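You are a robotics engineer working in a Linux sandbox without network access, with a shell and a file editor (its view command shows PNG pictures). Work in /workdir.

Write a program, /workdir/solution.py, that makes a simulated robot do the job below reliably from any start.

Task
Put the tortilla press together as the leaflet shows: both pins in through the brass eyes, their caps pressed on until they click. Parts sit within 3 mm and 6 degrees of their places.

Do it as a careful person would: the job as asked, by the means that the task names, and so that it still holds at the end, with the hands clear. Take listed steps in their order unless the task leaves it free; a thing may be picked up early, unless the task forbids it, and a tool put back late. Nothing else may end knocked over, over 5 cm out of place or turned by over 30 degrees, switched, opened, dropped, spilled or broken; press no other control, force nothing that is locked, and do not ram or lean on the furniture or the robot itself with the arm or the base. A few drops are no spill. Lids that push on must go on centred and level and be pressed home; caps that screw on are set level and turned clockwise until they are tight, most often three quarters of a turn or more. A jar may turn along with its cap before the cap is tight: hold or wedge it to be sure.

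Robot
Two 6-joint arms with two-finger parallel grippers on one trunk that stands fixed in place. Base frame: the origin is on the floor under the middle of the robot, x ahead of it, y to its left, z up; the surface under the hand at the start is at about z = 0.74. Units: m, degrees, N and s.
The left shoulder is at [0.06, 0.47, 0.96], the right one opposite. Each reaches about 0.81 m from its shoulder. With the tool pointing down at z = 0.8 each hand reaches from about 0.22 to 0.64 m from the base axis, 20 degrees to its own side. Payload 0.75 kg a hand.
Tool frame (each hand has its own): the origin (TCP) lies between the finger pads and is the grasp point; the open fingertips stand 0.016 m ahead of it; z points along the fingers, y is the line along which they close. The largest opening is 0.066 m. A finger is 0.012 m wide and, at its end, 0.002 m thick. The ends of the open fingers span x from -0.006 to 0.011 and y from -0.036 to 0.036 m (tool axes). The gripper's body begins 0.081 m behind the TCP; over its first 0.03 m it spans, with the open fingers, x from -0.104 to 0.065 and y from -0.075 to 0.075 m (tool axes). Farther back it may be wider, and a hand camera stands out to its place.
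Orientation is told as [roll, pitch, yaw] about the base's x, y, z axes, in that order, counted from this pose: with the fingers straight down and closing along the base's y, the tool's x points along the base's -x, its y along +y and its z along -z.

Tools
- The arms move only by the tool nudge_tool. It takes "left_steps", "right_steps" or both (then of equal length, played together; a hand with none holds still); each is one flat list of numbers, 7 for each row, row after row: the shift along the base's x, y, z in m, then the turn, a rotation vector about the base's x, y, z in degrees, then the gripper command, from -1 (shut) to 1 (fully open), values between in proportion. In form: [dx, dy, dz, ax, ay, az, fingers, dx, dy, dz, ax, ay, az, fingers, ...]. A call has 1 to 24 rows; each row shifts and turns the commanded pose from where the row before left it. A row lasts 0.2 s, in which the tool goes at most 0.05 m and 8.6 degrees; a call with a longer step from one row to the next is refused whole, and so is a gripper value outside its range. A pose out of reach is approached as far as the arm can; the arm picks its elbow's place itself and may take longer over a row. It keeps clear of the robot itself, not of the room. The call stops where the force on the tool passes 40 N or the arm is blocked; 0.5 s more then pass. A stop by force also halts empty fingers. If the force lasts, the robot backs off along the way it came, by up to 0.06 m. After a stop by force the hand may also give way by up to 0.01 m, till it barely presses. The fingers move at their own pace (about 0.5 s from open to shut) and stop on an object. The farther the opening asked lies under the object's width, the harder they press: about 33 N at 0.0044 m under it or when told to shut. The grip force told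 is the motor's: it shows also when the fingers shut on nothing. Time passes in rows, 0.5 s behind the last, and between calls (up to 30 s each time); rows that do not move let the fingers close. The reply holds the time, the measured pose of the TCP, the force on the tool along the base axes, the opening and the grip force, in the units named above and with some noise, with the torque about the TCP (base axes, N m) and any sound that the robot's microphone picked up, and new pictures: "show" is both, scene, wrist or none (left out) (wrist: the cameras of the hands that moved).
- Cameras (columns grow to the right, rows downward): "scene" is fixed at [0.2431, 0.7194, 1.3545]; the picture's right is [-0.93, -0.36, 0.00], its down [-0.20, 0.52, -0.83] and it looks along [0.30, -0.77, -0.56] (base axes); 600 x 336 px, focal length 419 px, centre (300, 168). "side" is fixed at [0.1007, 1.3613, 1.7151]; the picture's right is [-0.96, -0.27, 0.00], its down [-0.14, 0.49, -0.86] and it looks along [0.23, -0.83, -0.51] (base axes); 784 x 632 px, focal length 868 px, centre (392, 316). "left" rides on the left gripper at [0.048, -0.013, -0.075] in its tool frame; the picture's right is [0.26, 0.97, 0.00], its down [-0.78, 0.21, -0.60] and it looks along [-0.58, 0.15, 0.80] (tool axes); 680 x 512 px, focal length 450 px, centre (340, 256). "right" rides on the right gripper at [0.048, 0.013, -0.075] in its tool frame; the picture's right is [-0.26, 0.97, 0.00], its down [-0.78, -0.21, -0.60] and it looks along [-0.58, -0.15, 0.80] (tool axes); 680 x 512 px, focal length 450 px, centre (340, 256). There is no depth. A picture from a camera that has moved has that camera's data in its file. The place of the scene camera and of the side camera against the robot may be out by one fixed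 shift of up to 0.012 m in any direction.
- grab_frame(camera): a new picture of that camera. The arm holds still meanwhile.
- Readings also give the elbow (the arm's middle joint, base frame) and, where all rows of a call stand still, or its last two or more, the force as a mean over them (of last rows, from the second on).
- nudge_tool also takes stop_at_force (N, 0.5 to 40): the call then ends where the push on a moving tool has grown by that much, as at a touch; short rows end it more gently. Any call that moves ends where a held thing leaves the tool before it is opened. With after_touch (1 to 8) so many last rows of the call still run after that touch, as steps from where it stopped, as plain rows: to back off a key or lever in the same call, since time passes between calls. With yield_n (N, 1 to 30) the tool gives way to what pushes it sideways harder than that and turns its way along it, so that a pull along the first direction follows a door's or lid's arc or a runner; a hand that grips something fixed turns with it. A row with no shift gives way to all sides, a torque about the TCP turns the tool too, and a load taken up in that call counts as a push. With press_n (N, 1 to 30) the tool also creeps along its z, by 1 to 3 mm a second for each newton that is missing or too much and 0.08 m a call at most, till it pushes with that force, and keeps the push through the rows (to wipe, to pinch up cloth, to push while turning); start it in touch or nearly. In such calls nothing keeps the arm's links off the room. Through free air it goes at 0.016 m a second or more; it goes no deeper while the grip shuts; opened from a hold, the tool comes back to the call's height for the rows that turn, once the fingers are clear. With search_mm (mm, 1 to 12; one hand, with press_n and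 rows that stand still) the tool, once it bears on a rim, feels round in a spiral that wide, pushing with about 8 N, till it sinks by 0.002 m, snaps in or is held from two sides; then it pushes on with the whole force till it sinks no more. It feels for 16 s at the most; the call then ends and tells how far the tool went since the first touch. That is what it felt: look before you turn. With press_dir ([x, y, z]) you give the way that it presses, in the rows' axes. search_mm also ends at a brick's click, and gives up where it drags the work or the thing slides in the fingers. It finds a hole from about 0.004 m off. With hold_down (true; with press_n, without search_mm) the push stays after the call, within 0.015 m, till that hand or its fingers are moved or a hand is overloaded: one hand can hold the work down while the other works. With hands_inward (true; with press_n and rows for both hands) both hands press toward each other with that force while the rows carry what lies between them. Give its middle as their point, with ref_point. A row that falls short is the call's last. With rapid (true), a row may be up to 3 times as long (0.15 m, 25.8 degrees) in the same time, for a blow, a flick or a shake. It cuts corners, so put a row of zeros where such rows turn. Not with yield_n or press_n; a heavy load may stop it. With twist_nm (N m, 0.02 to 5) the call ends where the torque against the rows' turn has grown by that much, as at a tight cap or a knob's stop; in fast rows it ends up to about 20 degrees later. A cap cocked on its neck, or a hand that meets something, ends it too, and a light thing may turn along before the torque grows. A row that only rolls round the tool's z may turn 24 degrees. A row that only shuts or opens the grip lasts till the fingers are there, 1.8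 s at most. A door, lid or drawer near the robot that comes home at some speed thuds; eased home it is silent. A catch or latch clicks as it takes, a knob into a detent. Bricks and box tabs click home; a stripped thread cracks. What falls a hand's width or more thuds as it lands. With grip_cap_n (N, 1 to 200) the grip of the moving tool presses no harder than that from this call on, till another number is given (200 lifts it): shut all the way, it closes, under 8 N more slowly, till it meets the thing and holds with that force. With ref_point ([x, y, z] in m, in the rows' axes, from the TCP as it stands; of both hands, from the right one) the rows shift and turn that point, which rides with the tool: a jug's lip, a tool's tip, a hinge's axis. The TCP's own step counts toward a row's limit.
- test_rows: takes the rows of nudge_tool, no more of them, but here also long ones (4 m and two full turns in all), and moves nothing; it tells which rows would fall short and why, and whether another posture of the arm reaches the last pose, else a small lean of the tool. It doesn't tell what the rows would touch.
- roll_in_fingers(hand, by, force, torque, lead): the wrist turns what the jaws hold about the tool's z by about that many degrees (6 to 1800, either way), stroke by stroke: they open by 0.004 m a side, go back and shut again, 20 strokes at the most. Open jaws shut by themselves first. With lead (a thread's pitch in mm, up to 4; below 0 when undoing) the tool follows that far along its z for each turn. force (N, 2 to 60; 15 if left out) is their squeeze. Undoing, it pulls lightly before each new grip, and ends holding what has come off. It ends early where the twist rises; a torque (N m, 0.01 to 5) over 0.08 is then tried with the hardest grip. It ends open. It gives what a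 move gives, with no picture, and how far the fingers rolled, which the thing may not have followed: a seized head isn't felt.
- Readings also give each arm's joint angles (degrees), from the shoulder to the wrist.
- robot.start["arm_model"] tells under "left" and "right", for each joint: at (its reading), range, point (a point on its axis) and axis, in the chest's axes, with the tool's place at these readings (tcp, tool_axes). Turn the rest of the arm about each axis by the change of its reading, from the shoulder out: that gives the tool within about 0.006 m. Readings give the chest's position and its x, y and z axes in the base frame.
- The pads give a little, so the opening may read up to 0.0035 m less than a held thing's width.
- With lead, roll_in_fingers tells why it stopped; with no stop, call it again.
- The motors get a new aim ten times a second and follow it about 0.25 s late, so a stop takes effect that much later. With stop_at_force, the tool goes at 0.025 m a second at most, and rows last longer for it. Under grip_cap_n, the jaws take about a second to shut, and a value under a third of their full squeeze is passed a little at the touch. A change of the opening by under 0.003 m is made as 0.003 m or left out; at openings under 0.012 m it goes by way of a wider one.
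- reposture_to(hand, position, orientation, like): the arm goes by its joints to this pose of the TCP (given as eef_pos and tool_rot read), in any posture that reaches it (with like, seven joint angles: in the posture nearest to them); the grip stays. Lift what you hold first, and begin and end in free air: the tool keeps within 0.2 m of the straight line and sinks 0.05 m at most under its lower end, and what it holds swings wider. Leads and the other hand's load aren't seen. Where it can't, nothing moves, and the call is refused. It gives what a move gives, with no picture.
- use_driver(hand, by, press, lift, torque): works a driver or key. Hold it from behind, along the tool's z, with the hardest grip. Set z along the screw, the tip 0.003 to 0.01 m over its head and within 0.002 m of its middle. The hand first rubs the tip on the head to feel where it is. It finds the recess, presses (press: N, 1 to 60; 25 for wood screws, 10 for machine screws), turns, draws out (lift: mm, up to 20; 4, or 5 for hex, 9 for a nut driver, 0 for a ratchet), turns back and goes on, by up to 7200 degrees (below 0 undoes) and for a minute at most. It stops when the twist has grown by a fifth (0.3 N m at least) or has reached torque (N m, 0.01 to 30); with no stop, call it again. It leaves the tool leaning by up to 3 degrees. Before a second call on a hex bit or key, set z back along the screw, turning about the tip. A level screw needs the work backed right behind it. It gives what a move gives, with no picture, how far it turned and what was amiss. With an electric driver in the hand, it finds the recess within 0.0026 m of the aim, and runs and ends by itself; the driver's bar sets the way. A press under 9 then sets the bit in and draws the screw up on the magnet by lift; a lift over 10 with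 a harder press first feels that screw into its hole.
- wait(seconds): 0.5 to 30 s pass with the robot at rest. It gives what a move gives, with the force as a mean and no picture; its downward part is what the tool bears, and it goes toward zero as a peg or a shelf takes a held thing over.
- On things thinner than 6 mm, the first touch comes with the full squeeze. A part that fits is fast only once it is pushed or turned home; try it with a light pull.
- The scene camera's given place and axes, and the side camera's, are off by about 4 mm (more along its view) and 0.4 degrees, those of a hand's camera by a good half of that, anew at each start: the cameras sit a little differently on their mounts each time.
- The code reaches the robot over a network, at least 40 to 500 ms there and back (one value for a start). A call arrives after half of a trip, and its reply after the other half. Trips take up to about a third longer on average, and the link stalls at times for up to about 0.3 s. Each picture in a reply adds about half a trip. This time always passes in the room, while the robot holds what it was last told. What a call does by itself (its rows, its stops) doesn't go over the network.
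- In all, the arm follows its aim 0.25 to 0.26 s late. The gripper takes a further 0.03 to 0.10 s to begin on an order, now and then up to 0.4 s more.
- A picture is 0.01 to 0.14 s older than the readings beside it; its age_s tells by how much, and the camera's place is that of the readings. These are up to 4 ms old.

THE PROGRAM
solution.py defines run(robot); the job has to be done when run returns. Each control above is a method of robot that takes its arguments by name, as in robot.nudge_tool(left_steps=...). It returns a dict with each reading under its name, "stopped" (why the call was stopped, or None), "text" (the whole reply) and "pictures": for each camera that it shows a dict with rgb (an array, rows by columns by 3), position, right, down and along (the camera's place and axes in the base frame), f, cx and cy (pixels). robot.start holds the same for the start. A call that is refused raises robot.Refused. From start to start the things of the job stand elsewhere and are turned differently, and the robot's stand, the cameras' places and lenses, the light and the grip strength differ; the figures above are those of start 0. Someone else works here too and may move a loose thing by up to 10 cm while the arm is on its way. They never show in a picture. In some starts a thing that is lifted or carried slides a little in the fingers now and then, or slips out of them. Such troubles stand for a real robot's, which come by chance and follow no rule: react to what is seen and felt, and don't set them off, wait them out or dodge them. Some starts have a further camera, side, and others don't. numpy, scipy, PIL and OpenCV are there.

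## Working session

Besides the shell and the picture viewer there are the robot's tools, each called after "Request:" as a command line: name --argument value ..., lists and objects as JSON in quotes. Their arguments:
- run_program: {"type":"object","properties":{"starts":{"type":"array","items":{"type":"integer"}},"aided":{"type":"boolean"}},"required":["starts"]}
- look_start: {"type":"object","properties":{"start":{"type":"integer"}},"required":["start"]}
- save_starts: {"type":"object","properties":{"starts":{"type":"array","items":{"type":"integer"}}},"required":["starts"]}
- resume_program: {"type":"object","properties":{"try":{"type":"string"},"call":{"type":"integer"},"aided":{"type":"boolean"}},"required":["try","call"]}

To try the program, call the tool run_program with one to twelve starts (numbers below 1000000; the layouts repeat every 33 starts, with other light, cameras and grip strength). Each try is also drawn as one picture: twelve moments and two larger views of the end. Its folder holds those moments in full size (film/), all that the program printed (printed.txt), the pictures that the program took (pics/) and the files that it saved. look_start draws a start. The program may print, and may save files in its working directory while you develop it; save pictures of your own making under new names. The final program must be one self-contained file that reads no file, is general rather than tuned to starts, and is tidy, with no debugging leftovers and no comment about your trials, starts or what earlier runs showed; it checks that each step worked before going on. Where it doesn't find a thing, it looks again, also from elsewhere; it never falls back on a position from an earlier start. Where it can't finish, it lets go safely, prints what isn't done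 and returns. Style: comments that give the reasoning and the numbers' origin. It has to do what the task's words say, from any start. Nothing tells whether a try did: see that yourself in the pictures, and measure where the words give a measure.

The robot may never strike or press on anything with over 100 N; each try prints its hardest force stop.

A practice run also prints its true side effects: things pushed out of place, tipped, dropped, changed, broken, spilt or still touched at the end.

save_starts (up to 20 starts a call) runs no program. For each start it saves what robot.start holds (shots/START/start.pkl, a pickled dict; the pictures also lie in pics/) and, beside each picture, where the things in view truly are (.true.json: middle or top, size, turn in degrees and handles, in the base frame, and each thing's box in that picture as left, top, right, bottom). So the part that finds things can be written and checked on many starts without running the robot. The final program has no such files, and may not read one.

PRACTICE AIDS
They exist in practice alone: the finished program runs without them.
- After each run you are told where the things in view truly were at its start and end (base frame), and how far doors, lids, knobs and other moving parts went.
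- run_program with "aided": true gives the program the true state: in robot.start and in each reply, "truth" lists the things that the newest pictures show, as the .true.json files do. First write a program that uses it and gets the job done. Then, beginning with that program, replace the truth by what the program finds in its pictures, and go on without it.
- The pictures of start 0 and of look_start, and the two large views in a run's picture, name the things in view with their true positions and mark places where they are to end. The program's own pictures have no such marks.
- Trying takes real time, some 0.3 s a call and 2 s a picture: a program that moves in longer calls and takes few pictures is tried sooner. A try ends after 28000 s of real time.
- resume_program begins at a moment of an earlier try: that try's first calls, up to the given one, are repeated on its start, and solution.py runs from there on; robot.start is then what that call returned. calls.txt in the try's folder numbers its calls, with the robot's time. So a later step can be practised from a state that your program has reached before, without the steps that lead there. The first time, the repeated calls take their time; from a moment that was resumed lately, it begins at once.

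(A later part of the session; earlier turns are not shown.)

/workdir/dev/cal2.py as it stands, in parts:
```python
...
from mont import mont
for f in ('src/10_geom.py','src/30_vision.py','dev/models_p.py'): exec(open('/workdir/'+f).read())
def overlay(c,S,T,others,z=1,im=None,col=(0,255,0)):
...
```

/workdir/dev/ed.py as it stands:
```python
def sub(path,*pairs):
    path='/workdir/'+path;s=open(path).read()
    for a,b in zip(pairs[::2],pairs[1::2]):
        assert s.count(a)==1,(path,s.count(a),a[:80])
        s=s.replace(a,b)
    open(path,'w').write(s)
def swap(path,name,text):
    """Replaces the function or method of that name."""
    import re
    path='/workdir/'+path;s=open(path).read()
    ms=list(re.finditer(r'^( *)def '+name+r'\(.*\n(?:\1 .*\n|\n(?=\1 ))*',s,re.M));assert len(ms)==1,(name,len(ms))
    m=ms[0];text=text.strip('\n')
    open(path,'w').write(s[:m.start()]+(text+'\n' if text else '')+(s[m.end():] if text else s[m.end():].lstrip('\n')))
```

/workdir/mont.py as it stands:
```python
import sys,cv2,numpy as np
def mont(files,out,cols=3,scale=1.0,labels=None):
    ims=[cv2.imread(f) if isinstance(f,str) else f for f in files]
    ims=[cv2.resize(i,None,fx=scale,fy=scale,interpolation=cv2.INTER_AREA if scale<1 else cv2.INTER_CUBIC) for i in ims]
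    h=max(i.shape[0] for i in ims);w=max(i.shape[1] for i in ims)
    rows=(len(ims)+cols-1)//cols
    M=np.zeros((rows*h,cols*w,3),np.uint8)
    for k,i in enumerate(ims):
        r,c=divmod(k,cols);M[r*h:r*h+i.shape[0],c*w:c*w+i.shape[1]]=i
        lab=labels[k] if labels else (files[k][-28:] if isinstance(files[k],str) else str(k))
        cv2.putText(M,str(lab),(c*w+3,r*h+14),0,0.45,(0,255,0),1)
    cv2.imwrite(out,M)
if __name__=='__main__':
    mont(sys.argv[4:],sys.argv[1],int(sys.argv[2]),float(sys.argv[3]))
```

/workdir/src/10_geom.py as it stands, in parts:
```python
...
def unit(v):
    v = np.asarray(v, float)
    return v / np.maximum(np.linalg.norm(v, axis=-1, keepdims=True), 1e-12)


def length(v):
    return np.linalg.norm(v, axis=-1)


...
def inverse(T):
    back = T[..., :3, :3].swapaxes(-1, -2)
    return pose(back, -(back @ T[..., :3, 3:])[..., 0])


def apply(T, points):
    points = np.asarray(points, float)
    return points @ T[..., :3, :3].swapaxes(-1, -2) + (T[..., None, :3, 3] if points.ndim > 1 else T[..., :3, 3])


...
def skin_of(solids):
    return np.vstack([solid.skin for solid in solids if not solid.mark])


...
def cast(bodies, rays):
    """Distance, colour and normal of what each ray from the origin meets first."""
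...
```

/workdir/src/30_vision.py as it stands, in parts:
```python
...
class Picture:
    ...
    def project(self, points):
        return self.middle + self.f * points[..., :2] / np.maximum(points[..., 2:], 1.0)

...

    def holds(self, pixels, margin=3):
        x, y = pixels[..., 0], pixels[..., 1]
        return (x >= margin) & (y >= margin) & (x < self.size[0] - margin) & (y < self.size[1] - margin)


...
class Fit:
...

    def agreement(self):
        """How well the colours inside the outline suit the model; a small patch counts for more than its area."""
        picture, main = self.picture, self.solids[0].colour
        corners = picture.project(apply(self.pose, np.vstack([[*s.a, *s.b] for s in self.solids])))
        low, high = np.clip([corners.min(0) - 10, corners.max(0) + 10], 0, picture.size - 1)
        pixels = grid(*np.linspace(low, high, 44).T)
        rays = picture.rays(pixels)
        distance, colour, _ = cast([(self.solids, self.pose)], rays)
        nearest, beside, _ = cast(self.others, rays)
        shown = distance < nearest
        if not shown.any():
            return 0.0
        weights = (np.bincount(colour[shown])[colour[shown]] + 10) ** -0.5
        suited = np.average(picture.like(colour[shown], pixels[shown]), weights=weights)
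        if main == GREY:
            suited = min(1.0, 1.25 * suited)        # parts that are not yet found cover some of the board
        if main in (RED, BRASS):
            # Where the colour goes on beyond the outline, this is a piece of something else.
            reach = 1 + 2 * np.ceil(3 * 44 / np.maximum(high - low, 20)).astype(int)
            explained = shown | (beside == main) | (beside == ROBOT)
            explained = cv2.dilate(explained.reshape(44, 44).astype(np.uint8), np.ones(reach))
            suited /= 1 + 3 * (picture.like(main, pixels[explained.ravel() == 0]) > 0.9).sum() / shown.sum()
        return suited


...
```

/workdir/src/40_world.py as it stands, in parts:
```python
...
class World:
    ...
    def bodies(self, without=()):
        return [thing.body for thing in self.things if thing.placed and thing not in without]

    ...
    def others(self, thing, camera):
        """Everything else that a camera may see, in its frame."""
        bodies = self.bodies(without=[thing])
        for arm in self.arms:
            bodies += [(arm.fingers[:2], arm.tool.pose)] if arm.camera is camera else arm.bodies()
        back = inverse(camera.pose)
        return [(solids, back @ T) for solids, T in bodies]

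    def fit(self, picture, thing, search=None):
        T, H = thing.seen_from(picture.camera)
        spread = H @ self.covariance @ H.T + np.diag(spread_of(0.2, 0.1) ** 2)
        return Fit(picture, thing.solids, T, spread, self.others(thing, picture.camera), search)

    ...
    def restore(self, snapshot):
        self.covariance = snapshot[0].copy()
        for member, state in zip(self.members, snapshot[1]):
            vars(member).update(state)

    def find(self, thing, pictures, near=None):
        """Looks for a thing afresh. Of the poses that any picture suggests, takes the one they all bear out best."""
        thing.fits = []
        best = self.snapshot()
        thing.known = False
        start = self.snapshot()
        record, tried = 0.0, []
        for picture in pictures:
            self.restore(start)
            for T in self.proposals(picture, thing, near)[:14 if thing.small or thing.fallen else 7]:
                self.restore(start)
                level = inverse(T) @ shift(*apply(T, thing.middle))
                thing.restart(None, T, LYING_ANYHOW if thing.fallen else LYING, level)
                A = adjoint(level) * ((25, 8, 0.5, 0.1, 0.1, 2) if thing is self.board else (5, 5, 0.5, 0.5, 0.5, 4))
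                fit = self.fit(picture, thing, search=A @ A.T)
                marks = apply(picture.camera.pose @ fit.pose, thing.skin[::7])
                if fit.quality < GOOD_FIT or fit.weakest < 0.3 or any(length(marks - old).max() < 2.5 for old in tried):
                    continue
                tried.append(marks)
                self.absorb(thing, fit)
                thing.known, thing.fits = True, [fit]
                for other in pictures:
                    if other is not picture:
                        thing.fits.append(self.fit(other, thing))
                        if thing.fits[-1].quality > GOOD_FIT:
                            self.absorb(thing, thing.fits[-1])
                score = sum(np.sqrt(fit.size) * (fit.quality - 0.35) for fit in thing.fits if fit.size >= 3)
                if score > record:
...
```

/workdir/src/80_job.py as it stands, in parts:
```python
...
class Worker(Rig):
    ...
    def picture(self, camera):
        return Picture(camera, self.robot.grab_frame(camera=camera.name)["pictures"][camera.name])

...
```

```bash
cd /workdir && cat src/80_job* src/85_job*
```

```text
# ------------------------------------------------------------------------ looking and handling

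EMPTY = 5.0                             # fingers closer than this hold nothing


class Worker(Rig):
    """Finds things, picks them up and sets them down."""

    def __init__(self, robot):
        super().__init__(robot)
        self.fixed = [Camera(self.world, name, None, camera_pose(data), spread_of(8, 0.4))
                      for name, data in robot.start["pictures"].items() if name in ("scene", "side")]
        self.earlier = Camera(self.world, "earlier", None, shift(), np.zeros(6))

    def picture(self, camera):
        return Picture(camera, self.robot.grab_frame(camera=camera.name)["pictures"][camera.name])

    def keep(self, picture):
        """Ties a hand's picture to where it was taken, so that it stays of use when the hand moves on."""
        self.earlier.restart(picture.camera, shift(), np.zeros(6))
        self.earlier.attach(None)
        self.earlier.grey, picture.camera = picture.camera.grey, self.earlier

    def look(self, arms, *things):
        pictures = [self.picture(arm.camera) for arm in arms]
        self.world.observe(pictures, [self.world.base, self.world.plate, *things], things)
        return pictures

    def park(self, *arms):
        for arm in arms:
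            if travel(arm.joints, PARKED) > 60:
                self.go(arm, [PARKED])

    def watch(self, arms, points, distances, facing=Z, subject=None):
        """Takes the one of the arms that gets the better view to where it sees the points."""
        views = {arm: viewpoints(arm, points, distances, facing, subject) for arm in arms}
        arm = min(arms, key=lambda arm: views[arm][1])
        arm.opening = OPEN
        self.go(arm, views[arm][0])
        return arm

    def take_stock(self, pictures):
        """Checks on everything that the pictures should show, and looks in them for what is missing."""
        world = self.world
        for picture in pictures:
            picture.camera.balance(picture)
        things = [thing for thing in world.things if not thing.small or pictures[0].camera not in self.fixed]
        world.observe(pictures, things, [thing for thing in things if thing.loose])
        for thing in things:
            if thing.loose and thing.missed:
                world.lose(thing)
        for thing in things:
            # A pin's head looks just like a cap, so the pins have to be known first.
            needed = [] if thing in world.things[:3] else world.pins if thing.kind == "cap" else [world.board]
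            if not thing.known and all(other.known for other in needed):
                world.find(thing, pictures)

    def survey(self):
        """Looks over the work from afar, which also calibrates both arms, and then piece by piece if need be."""
        world = self.world
        self.park(*self.arms)
        self.take_stock([self.picture(camera) for camera in self.fixed])
        wide = [(side * x, 20, (125, 170), (380, 520)) for side in (1, -1) for x in (50, 215)]
        close = [(side * x, y, (80, 90), (230, 330)) for side in (1, -1) for x in (70, 210, 350) for y in (-110, 110)]
        for number, (x, y, half, distances) in enumerate(wide + close):
            if number >= len(wide) and not world.missing():
                return
            arm = self.arms[x > 0]
            middle = world.board.pose if world.board.known else shift(480, 0, TABLE) @ turn("z", -90)
            self.park(arm.other)
            self.watch([arm], apply(middle @ shift(x, y), grid(*np.outer(half, np.linspace(-1, 1, 5)), [20])), distances)
            picture = self.picture(arm.camera)
            arm.see_fingers(picture)
            self.take_stock([picture])

    def view(self, thing, facing):
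        """Takes a close picture of a thing with whichever hand is better placed for it."""
        points = apply(thing.pose, thing.skin[::len(thing.skin) // 15])
        near = 130 + 0.6 * np.ptp(thing.skin, axis=0).max()
        arm = self.watch([arm for arm in self.arms if not arm.held], points, (near, near + 90), facing, thing)
        return self.picture(arm.camera)

    def inspect(self, thing):
        """Looks at a thing from close by. A loose one is found afresh, as its two ends can now be told apart."""
        world, middle = self.world, apply(thing.pose, thing.middle)
        across = {"cap": 0.8, "lever": 0.6}.get(thing.kind, 0) * unit(thing.pose[:3, 0] * (1, 1, 0))
        pictures, facing = [], [Z + across, Z - across]
        for second in (False, True):
            pictures.append(self.view(thing, facing))
            world.observe(pictures[-1:], world.things[:3] + [thing] * bool(thing.parent), [thing])
            # From one side alone, the block's ways of lying look alike, and a fallen thing's height is unsure.
            telling = second or not (thing.fallen or thing is world.block)
            if (thing.seen and not thing.fallen) or (telling and world.find(thing, pictures, middle)):
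                return
            sides = apply(turn("z", np.arange(0, 360, 30)), (1.3, 0, 1))
            facing = sides[angle_between(sides, pictures[0].camera.pose[:3, 3] - middle) > 50]
            if not second:
                self.keep(pictures[0])
        world.lose(thing)
        raise Trouble(f"the {thing.kind} is not where it was")

    def seize(self, arm, thing, grasp, width):
        """Shuts the hand on a thing, aiming by the hand's own camera on the way."""
        opening = opening_for(arm, thing.pose @ grasp, width, obstacles(arm, other_arm=False)) or width + 8
        arm.opening = min(opening, OPEN)
        self.go(arm, [arm.joints_for(backed_off(thing.pose @ grasp, 60))])
        for distance in (24, 0):
            self.look([arm], thing)
            if not thing.seen:
                raise Trouble(f"the {thing.kind} has moved")
            self.settle(arm, backed_off(thing.pose @ grasp, distance), 1.2)
        self.grip(arm, 0)
        # The pads give, so the opening reads up to 3.5 mm under the width; on a slant it reads more.
        if not width - 5 < arm.width < width + 6:
            raise Trouble(f"the {thing.kind} is not in the fingers")

    def pick(self, move):
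        arm, thing = move.arm, move.thing
        self.park(arm.other)
        self.seize(arm, thing, move.grasp @ move.skew, move.width)
        self.hold(arm, thing, move.grasp)
        self.slide(arm, shift(z=50) @ arm.tool.pose)
        self.check_hold(arm)

    def hold(self, arm, thing, grasp):
        """From now on the thing goes with the hand, whose pads have centred and squared it."""
        arm.held = thing
        thing.attach(arm.tool)
        thing.local = aligned(thing.local, grasp[:3, 1], Y, apply(grasp, PINCH))
        thing.loosen((1, 3, 1, 3, 2, 3), grasp @ shift(*PINCH))
        A = adjoint(inverse(grasp @ shift(*PINCH)))
        information = A.T @ np.diag(np.array([99, 0.5, 99, 1.5, 99, 1.5]) ** -2.0) @ A
        self.world.measure(thing, arm.tool, information, information @ twist_of(inverse(grasp @ thing.local)))

    def sees_load(self, arm, *watchers):
        """Looks how the held thing lies in the fingers now."""
        thing = arm.held
        if arm.width < EMPTY:
            raise Trouble(f"the {thing.kind} has slipped out of the fingers")
        thing.jolt(0.12)
        pictures = self.look([arm, *watchers], thing)
        if not thing.seen:
            self.world.find_in_hand(thing, pictures[0])
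        return thing.seen

    def check_hold(self, arm, *watchers):
        if not self.sees_load(arm, *watchers):
            raise Trouble(f"the {arm.held.kind} has slipped in the fingers")

    def let_go(self, arm, host=None):
        thing = arm.held
        self.relax(arm)
        if thing:
            thing.attach(host)
            thing.loosen(spread_of(1, 1.5), shift(*thing.middle))
            thing.fallen = False
        arm.held = None
        width = round(arm.width)
        self.grip(arm, opening_for(arm, arm.tool.pose, width, obstacles(arm, [thing], other_arm=False)) or width + 12)
        self.slide(arm, backed_off(arm.tool.pose, 60))

    def put_down(self, arm, place):
        thing = arm.held
        self.go(arm, [arm.joints_for(shift(z=40) @ place @ inverse(thing.local))])
        height = 6 if self.sees_load(arm) else 40
        above = shift(z=height) @ place @ inverse(thing.local)
        self.settle(arm, above, 2)
        self.creep(arm, above, -Z, height + 8, 1)
        self.let_go(arm)

    def fetch(self, thing, seat):
        """Gets a thing into a hand that can bring it to its seat, by way of resting places if need be."""
        for _ in range(4):
            self.inspect(thing)
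            move = Transfer(self.world, thing, seat)
            self.pick(move)
            if move.place is None:
                return move.arm
            self.put_down(move.arm, move.place)
        raise Trouble(f"the {thing.kind} cannot be got into the right grip")

    def retake(self, thing):
        """Takes hold of a pin or cap that is already on its way into its seat, with a free hand."""
        tools, widths, fitting = grasps(thing.kind)
        costs = fitting + (thing.pose @ tools)[:, 2, 1] ** 2
        options = [(*easiest(arm, thing.pose @ tools, widths, costs, obstacles(arm, other_arm=False)), arm)
                   for arm in self.arms if not arm.held]
        best, _, arm = min(options, key=lambda option: option[1])
        if best is None:
            raise Trouble(f"no hand can get at the {thing.kind}")
        self.seize(arm, thing, tools[best], widths[best])
        self.hold(arm, thing, tools[best])
        return arm


# ----------------------------------------------------------------------------------- the job

ATTEMPTS = 14
ENTERED = 3.5                           # a part this far in its seat is past the chamfers


class Job(Worker):
    def __init__(self, robot):
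        super().__init__(robot)
        self.seats = seats_of(self.world)

    def position_base(self):
        """Slides the base to where both hands can work on it, having first cleared its way."""
        world, base = self.world, self.world.base
        goal, early, in_way = working_place(world)
        if awkwardness(base.pose) < awkwardness(goal) + (3 if self.seats[0].part else 1.5):
            return
        world.reserved = [(base.solids[:1], T) for T in slid(base.pose, goal, np.linspace(0, 1, 7), early)]
        for thing in reversed(in_way):
            self.inspect(thing)
            move = Transfer(world, thing, next(seat for seat in self.seats if thing in seat.things), goal)
            self.pick(move)
            self.put_down(move.arm, move.place)
        world.reserved = []
        for _ in range(5):
            arm, grasp, width, poses = drag_grip(world, goal, early)
            self.park(arm.other)
            self.seize(arm, base, grasp, width)
            self.drag(arm, poses)
            self.let_go(arm)
            self.inspect(base)
            if awkwardness(base.pose) < awkwardness(goal) + 0.8:
                break

    def drag(self, arm, poses):
        base = self.world.base
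        grasp, rest = inverse(base.pose) @ arm.tool.pose, arm.force
        for T in [*poses[1:], poses[-1], poses[-1]]:
            self.slide(arm, T @ grasp, 5, 0.8 * (rest - arm.force) * (1, 1, 0))
        base.restart(None, slid(base.pose, arm.tool.pose @ inverse(grasp), 1.0), (3, 3, 0.5, 0.5, 0.5, 3))

    def present(self, arm, seat, aside=np.zeros(3)):
        """Brings the held part to just before its seat, and returns the pose chosen for it in the host's frame."""
        thing = arm.held
        tools = seat.host.pose @ seat.poses @ inverse(thing.local)
        offsets = np.outer((0, seat.mouth / 2, seat.mouth + 20), seat.out) + np.outer((0, 0, 1), aside)
        q = arm.joints_for(shift(*seat.host.pose[:3, :3] @ offsets.T)[:, None] @ tools)
        costs = strain(q).sum(0) + tools[:, 2, 1] ** 2
        bodies = obstacles(arm, other_arm=False)
        for i in np.argsort(costs)[:np.isfinite(costs).sum()]:
            if clearance(arm, q[:, i], bodies, load=False).min() > -1.5:
                self.go(arm, [q[-1, i]])
                return seat.poses[i]
        raise Trouble(f"the {thing.kind} lies badly in the fingers")

    def aim(self, arm, seat, wanted, watchers):
        """Lines the held part up 3 mm before the mouth, and returns the tool's pose for that."""
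        thing = arm.held
        for _ in range(4):
            self.check_hold(arm, *watchers)
            if not (seat.host.seen or self.world.base.seen):
                raise Trouble("the press has moved")
            before = seat.tool_pose(thing, wanted, seat.mouth + 3)
            lead = apply(thing.local, seat.lead)
            miss = apply(before, lead) - apply(arm.tool.pose, lead)
            self.settle(arm, before, 0.5, lead, seat.outward)
            if length(miss) < 2.5:
                break
        return before

    def enter(self, arm, seat, wanted, watchers, offsets):
        """Tries the held part in the mouth; where it does not go in, tries again a little aside."""
        thing = arm.held
        for offset in offsets:
            before = self.aim(arm, seat, shift(*offset) @ wanted, watchers)
            self.creep(arm, before, -seat.outward, 10, 2.4)
            self.check_hold(arm, *watchers)
            if seat.depth(thing) > ENTERED:
                return
            self.slide(arm, before, 3, NO_PUSH)
        raise Trouble(f"the {thing.kind} does not go in")

    def confirm(self, seat, thing, arms):
        """Counts a part as fitted once a picture shows it in its seat, with the hands off."""
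        self.look(arms, thing)
        if not (thing.seen and seat.holds(thing)):
            self.inspect(thing)
        if not seat.holds(thing):
            raise Trouble(f"the {seat.name} is not home")
        seat.part = thing

    def oversee(self, arm, points, lean):
        """Has the free hand watch these points from its own side, if it can get a view of them."""
        try:
            return [self.watch([arm.other], points, (140, 280), Z - lean * arm.other.side * Y, arm.held)]
        except Trouble:
            return []

    def fit_bar(self, seat, thing):
        arm = self.fetch(thing, seat)
        bore = apply(seat.poses[0], seat.lead)
        wall = np.sign(bore[1]) * Y
        # The plate clears the other fork by only 3 mm, so it is first brought down a little way off.
        wanted = self.present(arm, seat, 14 * wall * (thing is self.world.plate))
        watchers = self.oversee(arm, apply(seat.host.pose, bore + grid((-31, -13, 13, 31), (-10, 10), (14, 30))), 0.2)
        self.enter(arm, seat, wanted, watchers, np.outer((0, 0, 0.7, -0.7, 1.4, -1.4), X) - 1.2 * wall)
        self.creep(arm, arm.tool.pose, -Z, 30, 2.4)
        self.check_hold(arm, *watchers)
        # With its round end against the fork's back wall, its bore is in line with the eye.
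        self.creep(arm, arm.tool.pose, seat.host.pose[:3, :3] @ wall, 5, 1)
        self.let_go(arm, seat.host)
        self.confirm(seat, thing, [arm, *watchers])

    def fit_block(self, seat, thing):
        arm = self.fetch(thing, seat)
        wanted = self.present(arm, seat)
        watchers = self.oversee(arm, apply(seat.host.pose @ wanted, grid((-6, 6), (-6, 6), (2, 8))), 2)
        self.enter(arm, seat, wanted, watchers, spiral(Z, 0.3, 8))
        self.creep(arm, arm.tool.pose, -Z, 14, 5)
        self.let_go(arm, seat.host)
        self.confirm(seat, thing, [arm, *watchers])

    def fit_pin(self, seat, thing):
        if seat.depth(thing) > ENTERED:
            arm = self.retake(thing)
        else:
            arm = self.fetch(thing, seat)
            self.enter(arm, seat, self.present(arm, seat), [], spiral(X, 1.0, 6))
        # The press slides away under about 4 N, so only pictures tell whether the pin really goes in.
        before, left = np.inf, seat.mouth - seat.depth(thing, 10)
        while 1.5 < left < before - 1:
            self.creep(arm, seat.tool_pose(thing, seat.nearest(thing.pose), left), -seat.outward, min(left + 1, 24), 2.4, 4)
            self.check_hold(arm)
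            before, left = left, seat.mouth - seat.depth(thing, 10)
        if left > 12:
            self.previous(seat).part = None
            raise Trouble("the pin sticks, so the part that it is to hold has to be set again")
        self.let_go(arm, seat.host)
        self.confirm(seat, thing, [arm])

    def fit_cap(self, seat, thing):
        entered = seat.depth(thing) > ENTERED
        arm = self.retake(thing) if entered else self.fetch(thing, seat)
        # The pin slides freely and the press is light, so the other hand holds the pin's head against the push.
        brace = self.retake(self.previous(seat).part)
        self.creep(brace, brace.tool.pose, seat.outward, 3, 0)
        if not entered:
            self.enter(arm, seat, self.present(arm, seat), [], spiral(X, 0.8, 6))
        if not self.squeeze(arm, brace, -seat.outward):
            raise Trouble("the cap has not clicked")
        seat.part = thing
        self.let_go(arm, seat.host)
        self.let_go(brace, seat.host)

    def previous(self, seat):
        return self.seats[self.seats.index(seat) - 1]

    def fill(self, seat):
        free = [thing for thing in seat.things if thing.placed and all(thing is not s.part for s in self.seats)]
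        if not free:
            raise Trouble(f"the {seat.name} is not to be seen")
        thing = min(free, key=lambda thing: length(seat.misfit(thing)[0]))
        if thing.parent:
            self.inspect(thing)
        {"pin": self.fit_pin, "cap": self.fit_cap, "block": self.fit_block}.get(thing.kind, self.fit_bar)(seat, thing)

    def review(self):
        """Looks at the finished press from both sides, and closely at any part that neither view bears out."""
        base, doubtful = self.world.base, self.seats
        parts = [seat.part for seat in self.seats if seat.part]
        for side in (1, -1):
            self.park(*self.arms)
            self.world.observe([self.view(base, Z + side * base.pose[:3, 0])], [base, *parts], parts)
            doubtful = [seat for seat in doubtful if seat.part and not (seat.part.seen and seat.holds(seat.part))]
        for seat in doubtful:
            thing, seat.part = seat.part, None
            self.confirm(seat, thing, [])

    def free_hand(self, arm):
        """After trouble: leaves a part in its seat if it is home, and otherwise sets it down."""
        thing = arm.held
        seat = next((seat for seat in self.seats if thing in seat.things and seat.depth(thing, 12) > -10), None)
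        if seat and (thing is seat.part or arm.width < EMPTY and seat.depth(thing) > ENTERED):
            self.let_go(arm, seat.host)
        elif thing and arm.width >= EMPTY:
            if seat:
                self.creep(arm, arm.tool.pose, seat.outward, seat.depth(thing, 12) + 15, 4, 5)
            self.put_down(arm, spare_place(arm))
        elif arm.opening == 0:
            if thing:
                self.world.lose(thing)
            arm.held = None
            self.let_go(arm)

    def free_hands(self):
        # A hand that steadies a fitted pin lets go last.
        for arm in sorted(self.arms, key=lambda arm: any(arm.held is seat.part for seat in self.seats)):
            self.free_hand(arm)

    def assemble(self):
        """Carries on from the last part that is fitted."""
        self.free_hands()
        self.survey()
        if not (self.world.base.known and self.world.board.known):
            raise Trouble("the base and its board are not to be seen")
        for seat in reversed(list(itertools.takewhile(lambda seat: not seat.part, reversed(self.seats)))):
            self.position_base()
            self.fill(seat)
        self.review()

    def finish(self):
        """Ends with both hands open and clear, whatever has happened."""
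        for step in (self.free_hands, *(functools.partial(self.park, arm) for arm in self.arms)):
            try:
                step()
            except (Trouble, self.robot.Refused) as trouble:
                print(f"Could not clear the hands: {trouble}.")
        missing = [seat.name for seat in self.seats if not seat.part]
        print("Not done: " + ", ".join(missing) + "." if missing else "The press is assembled.")


def run(robot):
    job = Job(robot)
    for _ in range(ATTEMPTS):
        try:
            job.assemble()
            break
        except (Trouble, robot.Refused) as trouble:
            print(f"Trouble: {trouble}.")
    job.finish()
```

```bash
cd /workdir && ls dev runs; cat dev/trace.py dev/x_1.py dev/tr dev/why dev/t_stock.py dev/crops.py dev/build.py
```

```text
dev:
build.py
cal2.py
cal3.py
cal_arm.py
cal_base.py
cal_parts.py
colplot.py
colstat.py
crop.py
crops.py
dbgfind.py
ed.py
geo0.py
grip_view.py
k0.py
lib.py
models_p.py
plot.py
qstat.py
t_find.py
t_plan.py
t_small.py
t_stock.py
top.py
tr
trace.py
why
x_1.py
x_servo.py
x_stiff.py
x_survey.py
z.py

runs:
003_start24
004_start28
005_start61
006_start61
007_start19
007_start30
007_start52
008_start16
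009_start35
009_start39
009_start42
009_start44
009_start46
009_start54
009_start55
009_start56
010_start34
010_start40
011_start16
011_start39
012_start28
012_start32
012_start4
013_start19
013_start28
013_start32
014_start11
014_start13
014_start2
014_start25
014_start28
014_start6
import pickle,time,traceback,os
np.set_printoptions(suppress=True,linewidth=200,precision=1)
_LOG=open('trace.txt','w');_S={'n':0,'depth':0,'pic':0}
def log(*a): print('%4d'%_S['n'],' '*_S['depth'],*a,file=_LOG,flush=True)
def _name(x):
    if isinstance(x,(Arm,Seat)): return x.name
    if isinstance(x,Thing): return x.kind
    if isinstance(x,np.ndarray) and x.shape==(4,4): return str(x[:3,3].round())
    if isinstance(x,(int,float)): return '%.1f'%x
    return ''
def _wrap(cls,name,after=None,quiet=False):
    f=getattr(cls,name,None)
    if f is None: return
    def g(self,*a,**k):
        if not quiet: log(name,*filter(None,map(_name,a)))
        _S['depth']+=1
        try: r=f(self,*a,**k)
        except Trouble as e:
            if not hasattr(e,'told'): e.told=1;log('TROUBLE',e)
            raise
        finally: _S['depth']-=1
        if after: after(self,r,*a,**k)
        return r
    setattr(cls,name,g)
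def _draw(world,pic):
    im=(255*(np.clip(pic.rgb[:,:,::-1],0,255)/255.)**.7).astype(np.uint8).copy()
    for th in world.things:
        for f in th.fits:
            if f.picture is pic:
                o=Outline(pic,f.solids,f.pose,f.others)
                for p in pic.project(apply(f.pose,o.points)): cv2.circle(im,tuple((p*8).round().astype(int)),7,(0,255,0) if f.quality>FAIR_FIT else (255,0,255),-1,cv2.LINE_AA,3)
    cv2.imwrite('o%03d.jpg'%pic.n,im,[cv2.IMWRITE_JPEG_QUALITY,92])
def _fits(w): return ' '.join(t.kind[:3]+':'+','.join('%s%d/%d'%(f.picture.camera.name[0],100*f.quality,f.size) for f in t.fits) for t in w.things if t.fits)
def _observed(w,r,pics,*a,**k):
    job=_S['job'];m=''
    for t in w.things:
        for s in job.seats:
            if t.fits and t in s.things and s.host.known and length(s.misfit(t)[0]*(1-.7*abs(s.out)))<40: m+=' | %s %s %.1f'%(s.name,*s.misfit(t))
    for a in job.arms:
        if a.held and hasattr(a,'_g'): m+=' slip '+str(twist_of(shift(*-PINCH)@a.held.local@a._g@shift(*PINCH)))
    log(' seen',[p.n for p in pics],_fits(w),m)
    for p in pics: _draw(w,p)
def _found(w,r,t,pics,*a,**k):
    log(' find',t.kind,r,apply(t.pose,t.middle),'%.0f'%yaw_of(t.pose),t.pose[2,:3],[(int(100*f.quality),int(f.size)) for f in t.fits])
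    for p in pics: _draw(w,p)
def _pic(job,p,*a):
    p.n=_S['n'];p.name=p.camera.name;w=job.world;old=[t.fits for t in w.things]
    for t in w.things: t.fits=[]
    pickle.dump(dict(cov=w.covariance.astype(np.float64),members=[{k:(('M',w.members.index(v)) if any(v is m for m in w.members) else v) for k,v in vars(m).items() if k not in('world','solids','skin','fits')} for m in w.members],
      arms=[{k:(('M',w.members.index(v)) if any(v is m for m in w.members) else v) for k,v in vars(a).items() if k!='world'} for a in w.arms]),open('w%03d.pkl'%p.n,'wb'))
    for t,f in zip(w.things,old): t.fits=f
def _slid(job,r,ways,pace=40,pushes=None):
    if pace<=10:
        for arm,way in ways.items():
            goal=arm.linkage.links(way[-1])[2]@arm.tool.local
            log('  .',arm.name[0],arm.tool.pose[:3,3],'err',difference(arm.tool.pose,goal),'F',arm.force,'w%.1f'%arm.width,'' if not pushes else 'push %.1f'%length(pushes[arm]))
class _Robot:
    def __init__(s,r): s.r=r;s.start=r.start;s.Refused=r.Refused
    def __getattr__(s,k):
        def f(**kw):
            _S['n']+=1
            try: o=getattr(s.r,k)(**kw)
            except s.r.Refused as e: log('REFUSED',k,e);raise
            extra=[l for l in o['text'].split('\n') if not l.startswith(('left','right','chest','time'))]
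            if extra and k!='grab_frame': log('TEXT',k,extra)
            _S['last']=o;return o
        return f
for _n in [n for n in [*vars(Job),*vars(Worker)] if not n.startswith('_') and n not in('picture','look','check_hold','hold','park','take_stock','view','aim','sees_load','previous','free_hands','position_base')]+['creep','recommand','squeeze']: _wrap(Job,_n)
_wrap(Job,'grip',lambda j,r,a,*x:log(' width %.1f'%a.width,'F',a.force,'grip',_S['last'].get(a.name+'_grip_force')),True)
_wrap(Job,'hold',lambda j,r,a,t,g:setattr(a,'_g',g),True)
_wrap(Job,'picture',_pic,True);_wrap(Job,'follow',_slid,True);_wrap(World,'observe',_observed,True);_wrap(World,'find',_found,True)
_wrap(Job,'__init__',lambda j,*a:_S.update(job=j),True)
_wrap(Transfer,'__init__',lambda t,*a,**k:log(' plan %.1f'%t.cost,t.arm.name,'z',(t.thing.pose@t.grasp)[:3,2],'x',(t.thing.pose@t.grasp)[:3,0],'place',None if t.place is None else (apply(t.place,t.thing.middle),int(yaw_of(t.place)))),True)
_run=run
ATTEMPTS=5
def run(robot):
    try: _run(_Robot(robot))
    except Exception: log('CRASH',traceback.format_exc().replace('\n',' / ')[-900:]);print('CRASH')
    log('cpu',time.process_time())
#!/bin/bash
# tr run from to [all]
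f=$(ls -d /workdir/runs/$1)/trace.txt
sed 's/  */ /g; s/\[ /[/g; s/ \]/]/g; s/\. /  /g; s/  */ /g' $f | awk -v a=${2:-0} -v b=${3:-99999} '$1+0>=a && $1+0<=b && $1 ~ /^[0-9]+$/' | if [ -z "$4" ]; then grep -v ' err \[' | grep -v -E ' (watch|width|fetch|seize) '; else cat; fi | cut -c1-${W:-170}
#!/bin/bash
# why run [before] [max troubles]
W=${W:-150} /workdir/dev/tr $1 0 9999 | sed 's/| top plate [^|]*//; s/| hinge [^|]*//g' | grep -m ${3:-9} -B ${2:-3} -E 'TROUBLE|CRASH' 
exec(open('/workdir/dev/lib.py').read())
# replays the survey pictures of runs with all small things unknown
import collections;C=collections.Counter();t0=time.time();ims=[];labs=[]
for run in sys.argv[2:]:
    run=run.replace('_','_start');s=int(run.split('start')[1]);tr=[x for x in map(truepose,truth_of(s)) if x[0] in('pin','cap','block')]
    end=[int(l.split()[0]) for l in open(f'runs/{run}/trace.txt') if ' seize' in l][0]
    for n in [n for n in pics_of(run) if n<end][2:]:
        w,p=load_state(run,n)
        for t in w.things[5:]: t.known=t.fallen=False
        p.camera.balance(p);w.observe([p],w.things);off=-err_of(w.board,truth_of(s))[0]
        left=list(tr)
        for t in w.things[5:]:
            if w.find(t,[p]):
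                c=[x for x in left if x[0]==t.kind and length(apply(x[1],t.middle)-apply(t.pose,t.middle)-off)<9]
                head=t.kind=='cap' and any(length(x[1][:3,3]-t.pose[:3,3]-off)<14 for x in left if x[0]=='pin')
                if c: left=[x for x in left if x is not c[0]];C[t.kind,'ok']+=1
                elif not head: C[t.kind,'false']+=1;ims.append(zoom(t.fits[0],230));labs.append('F %s:%d q%d w%d'%(run[9:],n,100*t.fits[0].quality,100*t.fits[0].weakest))
        for k,T in left:
            t=[t for t in w.things if t.kind==k][0];T=inverse(p.camera.pose)@shift(*-off)@T;px=p.project(apply(T,t.skin))
            if p.holds(px).all() and Outline(p,t.solids,T,w.others(None,p.camera)[:4]+w.others(None,p.camera)[-4:]).weights.sum()>.8*Outline(p,t.solids,T,[]).weights.sum():
                C[k,'miss']+=1;f=Fit(p,t.solids,T,np.diag([9,9,4,4,4,9.]),w.others(None,p.camera)[:4]);ims.append(zoom(f,230));labs.append('M %s:%d q%d w%d'%(run[9:],n,100*f.quality,100*f.weakest))
print(sorted(C.items()),time.time()-t0)
if ims: mont(ims[:18],sys.argv[1],6,1,labs)
exec(open('/workdir/dev/lib.py').read())
# crops.py cols size run:n:thing ...   shows the expected place, the fit, and colour measures
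ims=[];labs=[];S=int(sys.argv[2])
for a in sys.argv[3:]:
    run,n,i=a.split(':');run=run.replace('_','_start');w,p=load_state(run,int(n));th=min([t for t in w.things if t.kind.startswith(i)],key=lambda t:angle_between(apply(inverse(p.camera.pose)@t.pose,t.middle),(0,-.2,1)))
    w.observe([p],[t for t in w.things[:3] if t is not th])
    if th.loose: th.jolt(.5)
    f=w.fit(p,th);px=p.project(apply(f.pose,th.skin));c=(px.min(0)+px.max(0))/2
    if f.size<1: continue
    ims.append(zoom(f,S,(*c,1.35*np.ptp(px,axis=0).max())));labs.append('%s q%d a%d w%d'%(a,100*f.quality,100*f.agreement(),100*getattr(f,'weakest',0)))
mont(ims,'tmp/m1.png',int(sys.argv[1]),1,labs)
import sys,glob
src=''.join(open(f).read() for f in sorted(glob.glob('/workdir/src/[1-8]*.py')))
for f in sys.argv[1:]: src+='\n'+open(f).read()
open('/workdir/solution.py','w').write(src.rstrip()+'\n')
compile(src,'solution.py','exec')
```

View /workdir/tmp/m1.png

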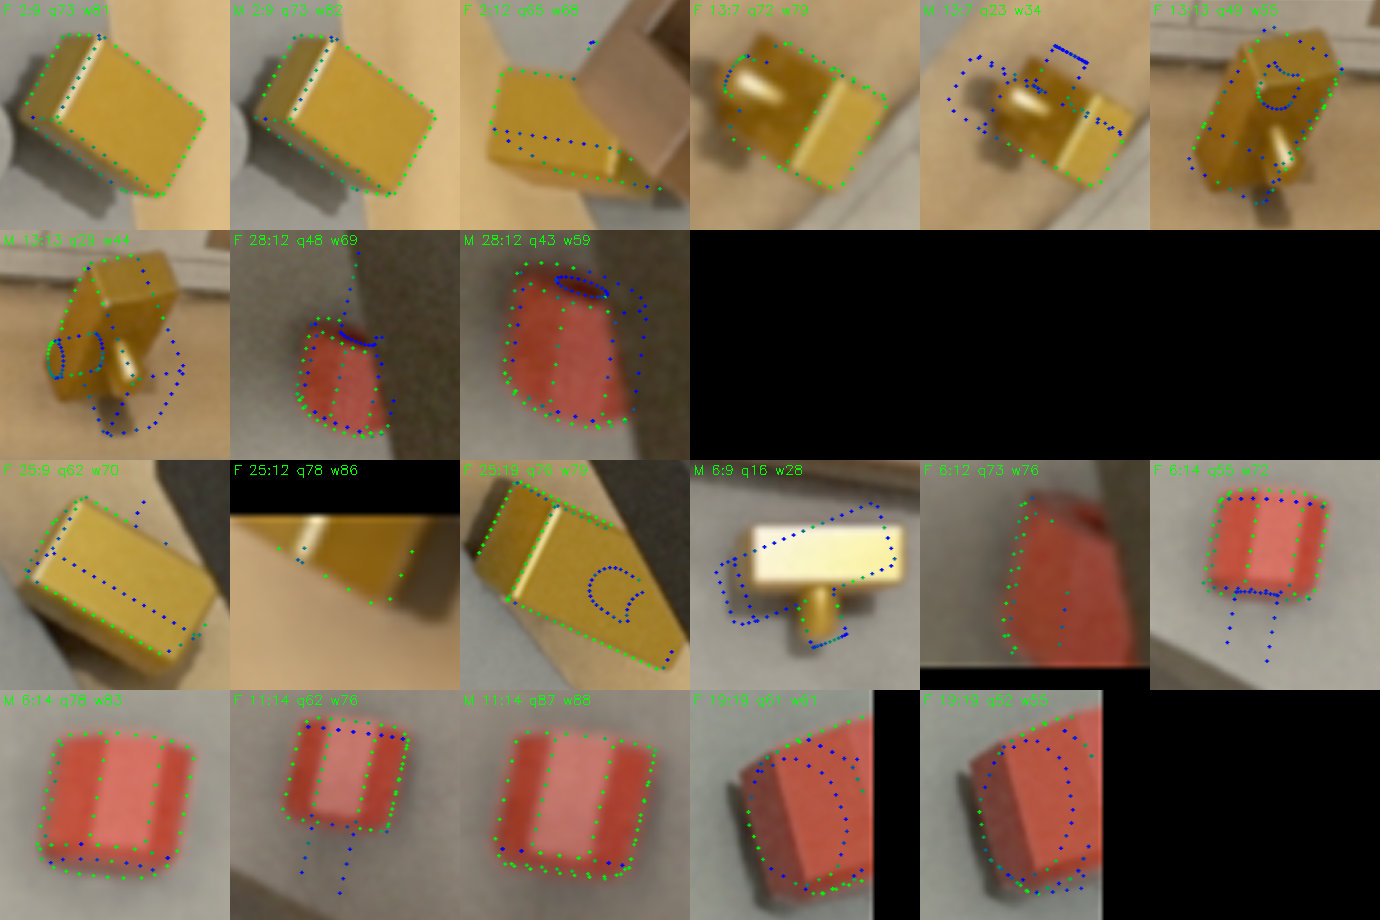

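```bash
cd /workdir && cat dev/ed.py && cat dev/lib.py | head -60 && python3 - <<'E'
import sys;sys.path.insert(0,'dev')
from ed import *
sub('src/30_vision.py','''    def holds(self, pixels, margin=3):''','''    def shows(self, points, bodies):
        """The share of the points that are in the picture and not behind one of the bodies."""
        return (self.holds(self.project(points)) & (cast(bodies, unit(points))[0] > length(points) - 6)).mean()

    def holds(self, pixels, margin=3):''')
sub('src/40_world.py','''                self.restore(start)
                level = inverse(T)''','''                self.restore(start)
                # A glimpse is not enough: with its shaft out of sight, any cap would pass for a pin.
                points = apply(inverse(picture.camera.pose) @ T, thing.skin)
                if thing.small and picture.shows(points, self.others(thing, picture.camera)) < 0.65:
                    continue
                level = inverse(T)''')
E
OMP_NUM_THREADS=1 python3 dev/t_stock.py tmp/m1.png 014_2 014_13 014_28 014_25 014_6 014_11 013_19
```

```text
def sub(path,*pairs):
    path='/workdir/'+path;s=open(path).read()
    for a,b in zip(pairs[::2],pairs[1::2]):
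        assert s.count(a)==1,(path,s.count(a),a[:80])
        s=s.replace(a,b)
    open(path,'w').write(s)
def swap(path,name,text):
    """Replaces the function or method of that name."""
    import re
    path='/workdir/'+path;s=open(path).read()
    ms=list(re.finditer(r'^( *)def '+name+r'\(.*\n(?:\1 .*\n|\n(?=\1 ))*',s,re.M));assert len(ms)==1,(name,len(ms))
    m=ms[0];text=text.strip('\n')
    open(path,'w').write(s[:m.start()]+(text+'\n' if text else '')+(s[m.end():] if text else s[m.end():].lstrip('\n')))
import sys,pickle,json,glob,time,os
sys.path[:0]=['/workdir','/workdir/dev']
from mont import mont
for _f in sorted(glob.glob('/workdir/src/[1-8]*.py')): exec(compile(open(_f).read(),_f,'exec'))
np.set_printoptions(suppress=True,linewidth=200,precision=2)
def truth_of(s):
    th={}
    for f in glob.glob(f'/workdir/shots/{s%33}/pics/*.true.json'):
        for t in json.load(open(f))['things']: th[t['name'],tuple(t['centre'])]=t
    return list(th.values())
def truepose(t):
    n=t['name'];c=np.array(t['centre'])*1e3;z0=t['foot_top_z'][0]*1e3;Y=turn('z',t['yaw'])
    if n=='press base': return 'base',shift(c[0],c[1],z0)@Y
    if n=='top plate': return 'plate',shift(c[0],c[1],z0)@Y@shift(y=88)
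    if n=='walnut lever': return 'lever',shift(*c)@Y@shift(y=-118.5)
    if n=='brass wear block': return 'block',shift(*c)@Y@turn('y',t['tilt'])@shift(z=-2)
    if n=='red-headed pivot pin': return 'pin',shift(*c)@turn('z',t['yaw']-172-90)@shift(37)
    if n=='red pin cap': return 'cap',shift(*c)@turn('z',t['yaw']-175-90)
    if n=='grey prep board': return 'board',shift(c[0],c[1],740)@Y
    if n=='press leaflet': return 'leaflet',shift(c[0],c[1],740)@Y
    return None,None
def err_of(th,truth):
    c=[T for k,T in map(truepose,truth) if k==th.kind]
    if not c: return None
    T=min(c,key=lambda T:length(apply(T,th.middle)-apply(th.pose,th.middle)))
    ax={'pin':0,'cap':0,'block':2}.get(th.kind,1)
    return apply(th.pose,th.middle)-apply(T,th.middle),angle_between(T[:3,ax],th.pose[:3,ax])
def draw(world,pic,z=1,g=.7):
    im=cv2.resize((255*(np.clip(pic.rgb[:,:,::-1],0,255)/255.)**g).astype(np.uint8),None,fx=z,fy=z,interpolation=cv2.INTER_CUBIC)
    back=inverse(pic.camera.pose);B=[(s,back@T) for s,T in world.bodies()+[(a.fingers[:2],a.tool.pose) for a in world.arms]]
    for i,(S,T) in enumerate(B):
        o=Outline(pic,S,T,B[:i]+B[i+1:])
        for p in pic.project(apply(T,o.points)): cv2.circle(im,tuple((((p+.5)*z-.5)*8).round().astype(int)),6,(0,255,0) if i%2 else (255,255,0),-1,cv2.LINE_AA,3)
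    return im
def load_state(run,n):
    """World just before picture n was looked at, and that picture."""
    d=pickle.load(open(f'/workdir/runs/{run}/w{n:03d}.pkl','rb'));w=World()
    for m in d['members'][len(w.members):]:
        cls=Linkage if 'errors' in m else Camera if 'grey' in m else Frame
        o=cls.__new__(cls);o.world=w;w.members.append(o)
    res=lambda v:w.members[v[1]] if isinstance(v,tuple) and v[0]=='M' else v
    for o,m in zip(w.members,d['members']): vars(o).update({k:res(v) for k,v in m.items()})
    for m in d['arms']:
        a=Arm.__new__(Arm);a.world=w;vars(a).update({k:res(v) for k,v in m.items()});w.arms.append(a)
    w.covariance=d['cov']
    return w,load_pic(w,run,n)
def load_pic(w,run,n):
    f=sorted([f for f in glob.glob(f'/workdir/runs/{run}/pics/*.png') if '/000_' not in f],key=lambda f:int(os.path.basename(f).split('_')[0]))[pics_of(run).index(n)];name=f.split('_')[-1][:-4];data=json.load(open(f[:-3]+'json'))
    data['rgb']=cv2.imread(f)[:,:,::-1];p=Picture([m for m in w.members if getattr(m,'name','')==name][0],data);p.n=n
    return p
def pics_of(run): return sorted(int(os.path.basename(f)[1:-4]) for f in glob.glob(f'/workdir/runs/{run}/w*.pkl'))
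def zoom(fit,size=400,box=None):
    pic=fit.picture;o=Outline(pic,fit.solids,fit.pose,fit.others,spacing=4);px,_=o.motion(fit.pose);off,ev=o.match(px,1.5);g=ev*np.exp(-(off/1.6)**2)
    c=(px.min(0)+px.max(0))/2;z=size/((px.max(0)-px.min(0)).max()+14)
    if box: c=np.array(box[:2]);z=size/box[2]
    M=np.array([[z,0,size/2-z*c[0]],[0,z,size/2-z*c[1]]]);im=cv2.warpAffine((255*(np.clip(pic.rgb[:,:,::-1],0,255)/255)**.65).astype(np.uint8),M,(size,size),flags=cv2.INTER_CUBIC)
    for p,e in zip(px,g): cv2.circle(im,tuple((M@np.r_[p,1]*8).round().astype(int)),10,(int(255*(1-e)),int(255*e),0),-1,cv2.LINE_AA,3)
    return im
[(('block', 'false'), 7), (('block', 'miss'), 4), (('block', 'ok'), 17), (('cap', 'miss'), 2), (('cap', 'ok'), 22), (('pin', 'false'), 3), (('pin', 'ok'), 32)] 100.34650826454163
```

View /workdir/tmp/m1.png

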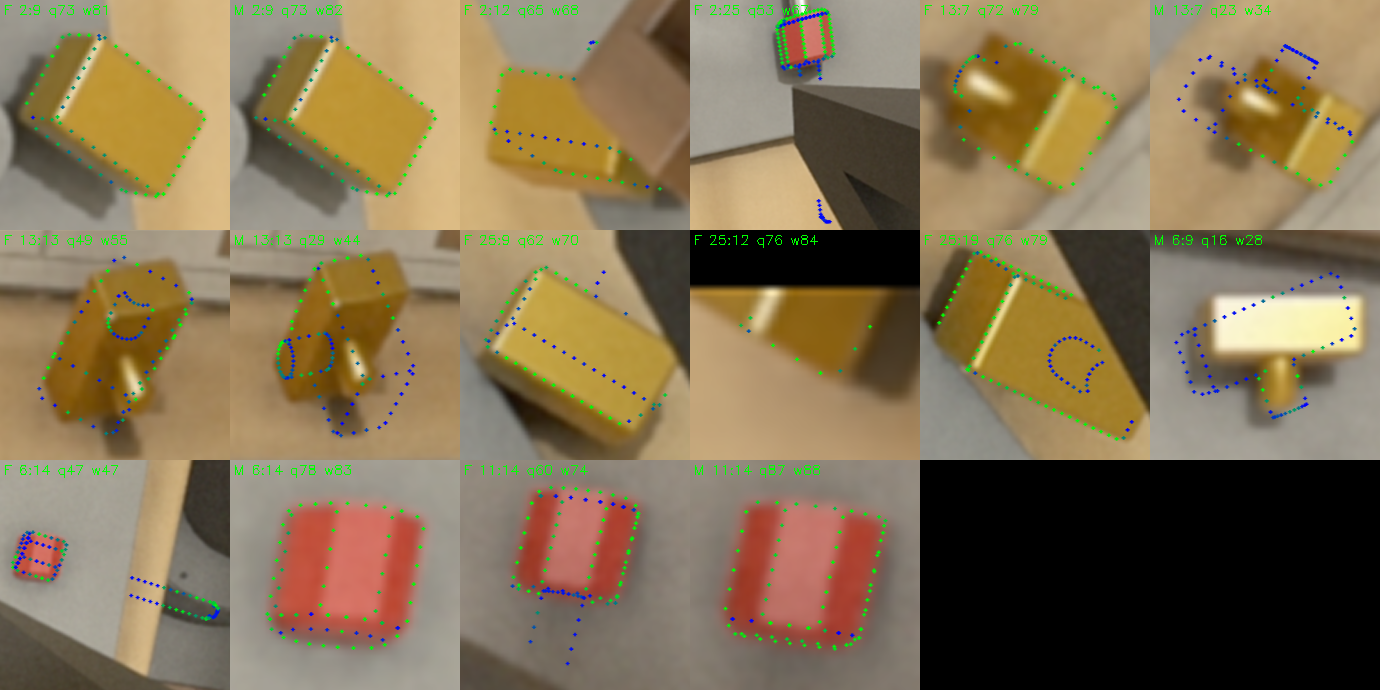

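```bash
cd /workdir && python3 - <<'E'
import sys;sys.path.insert(0,'dev')
from ed import *
swap('src/30_vision.py','shows','')
sub('src/30_vision.py','''    def agreement(self):''','''    def in_view(self):
        """The share of the model's least visible colour that is in the picture and not behind something else."""
        shares = []
        for colour in {solid.colour for solid in self.solids if not solid.mark}:
            points = apply(self.pose, skin_of([solid for solid in self.solids if solid.colour == colour]))
            free = cast(self.others, unit(points))[0] > length(points) - 6
            shares.append((free & self.picture.holds(self.picture.project(points))).mean())
        return min(shares)

    def agreement(self):''')
sub('src/40_world.py','''                # A glimpse is not enough: with its shaft out of sight, any cap would pass for a pin.
                points = apply(inverse(picture.camera.pose) @ T, thing.skin)
                if thing.small and picture.shows(points, self.others(thing, picture.camera)) < 0.65:
                    continue
''','','''                tried.append(marks)
''','''                # A glimpse is not enough: with its shaft out of sight, any cap would pass for a pin.
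                if thing.small and fit.in_view() < 0.6:
                    continue
                tried.append(marks)
''')
E
OMP_NUM_THREADS=1 python3 dev/t_stock.py tmp/m1.png 014_2 014_13 014_28 014_25 014_6 014_11 013_19; python3 dev/build.py dev/trace.py dev/x_1.py
```

```text
[(('block', 'false'), 6), (('block', 'miss'), 4), (('block', 'ok'), 17), (('cap', 'ok'), 23), (('pin', 'ok'), 27)] 119.51592993736267
```

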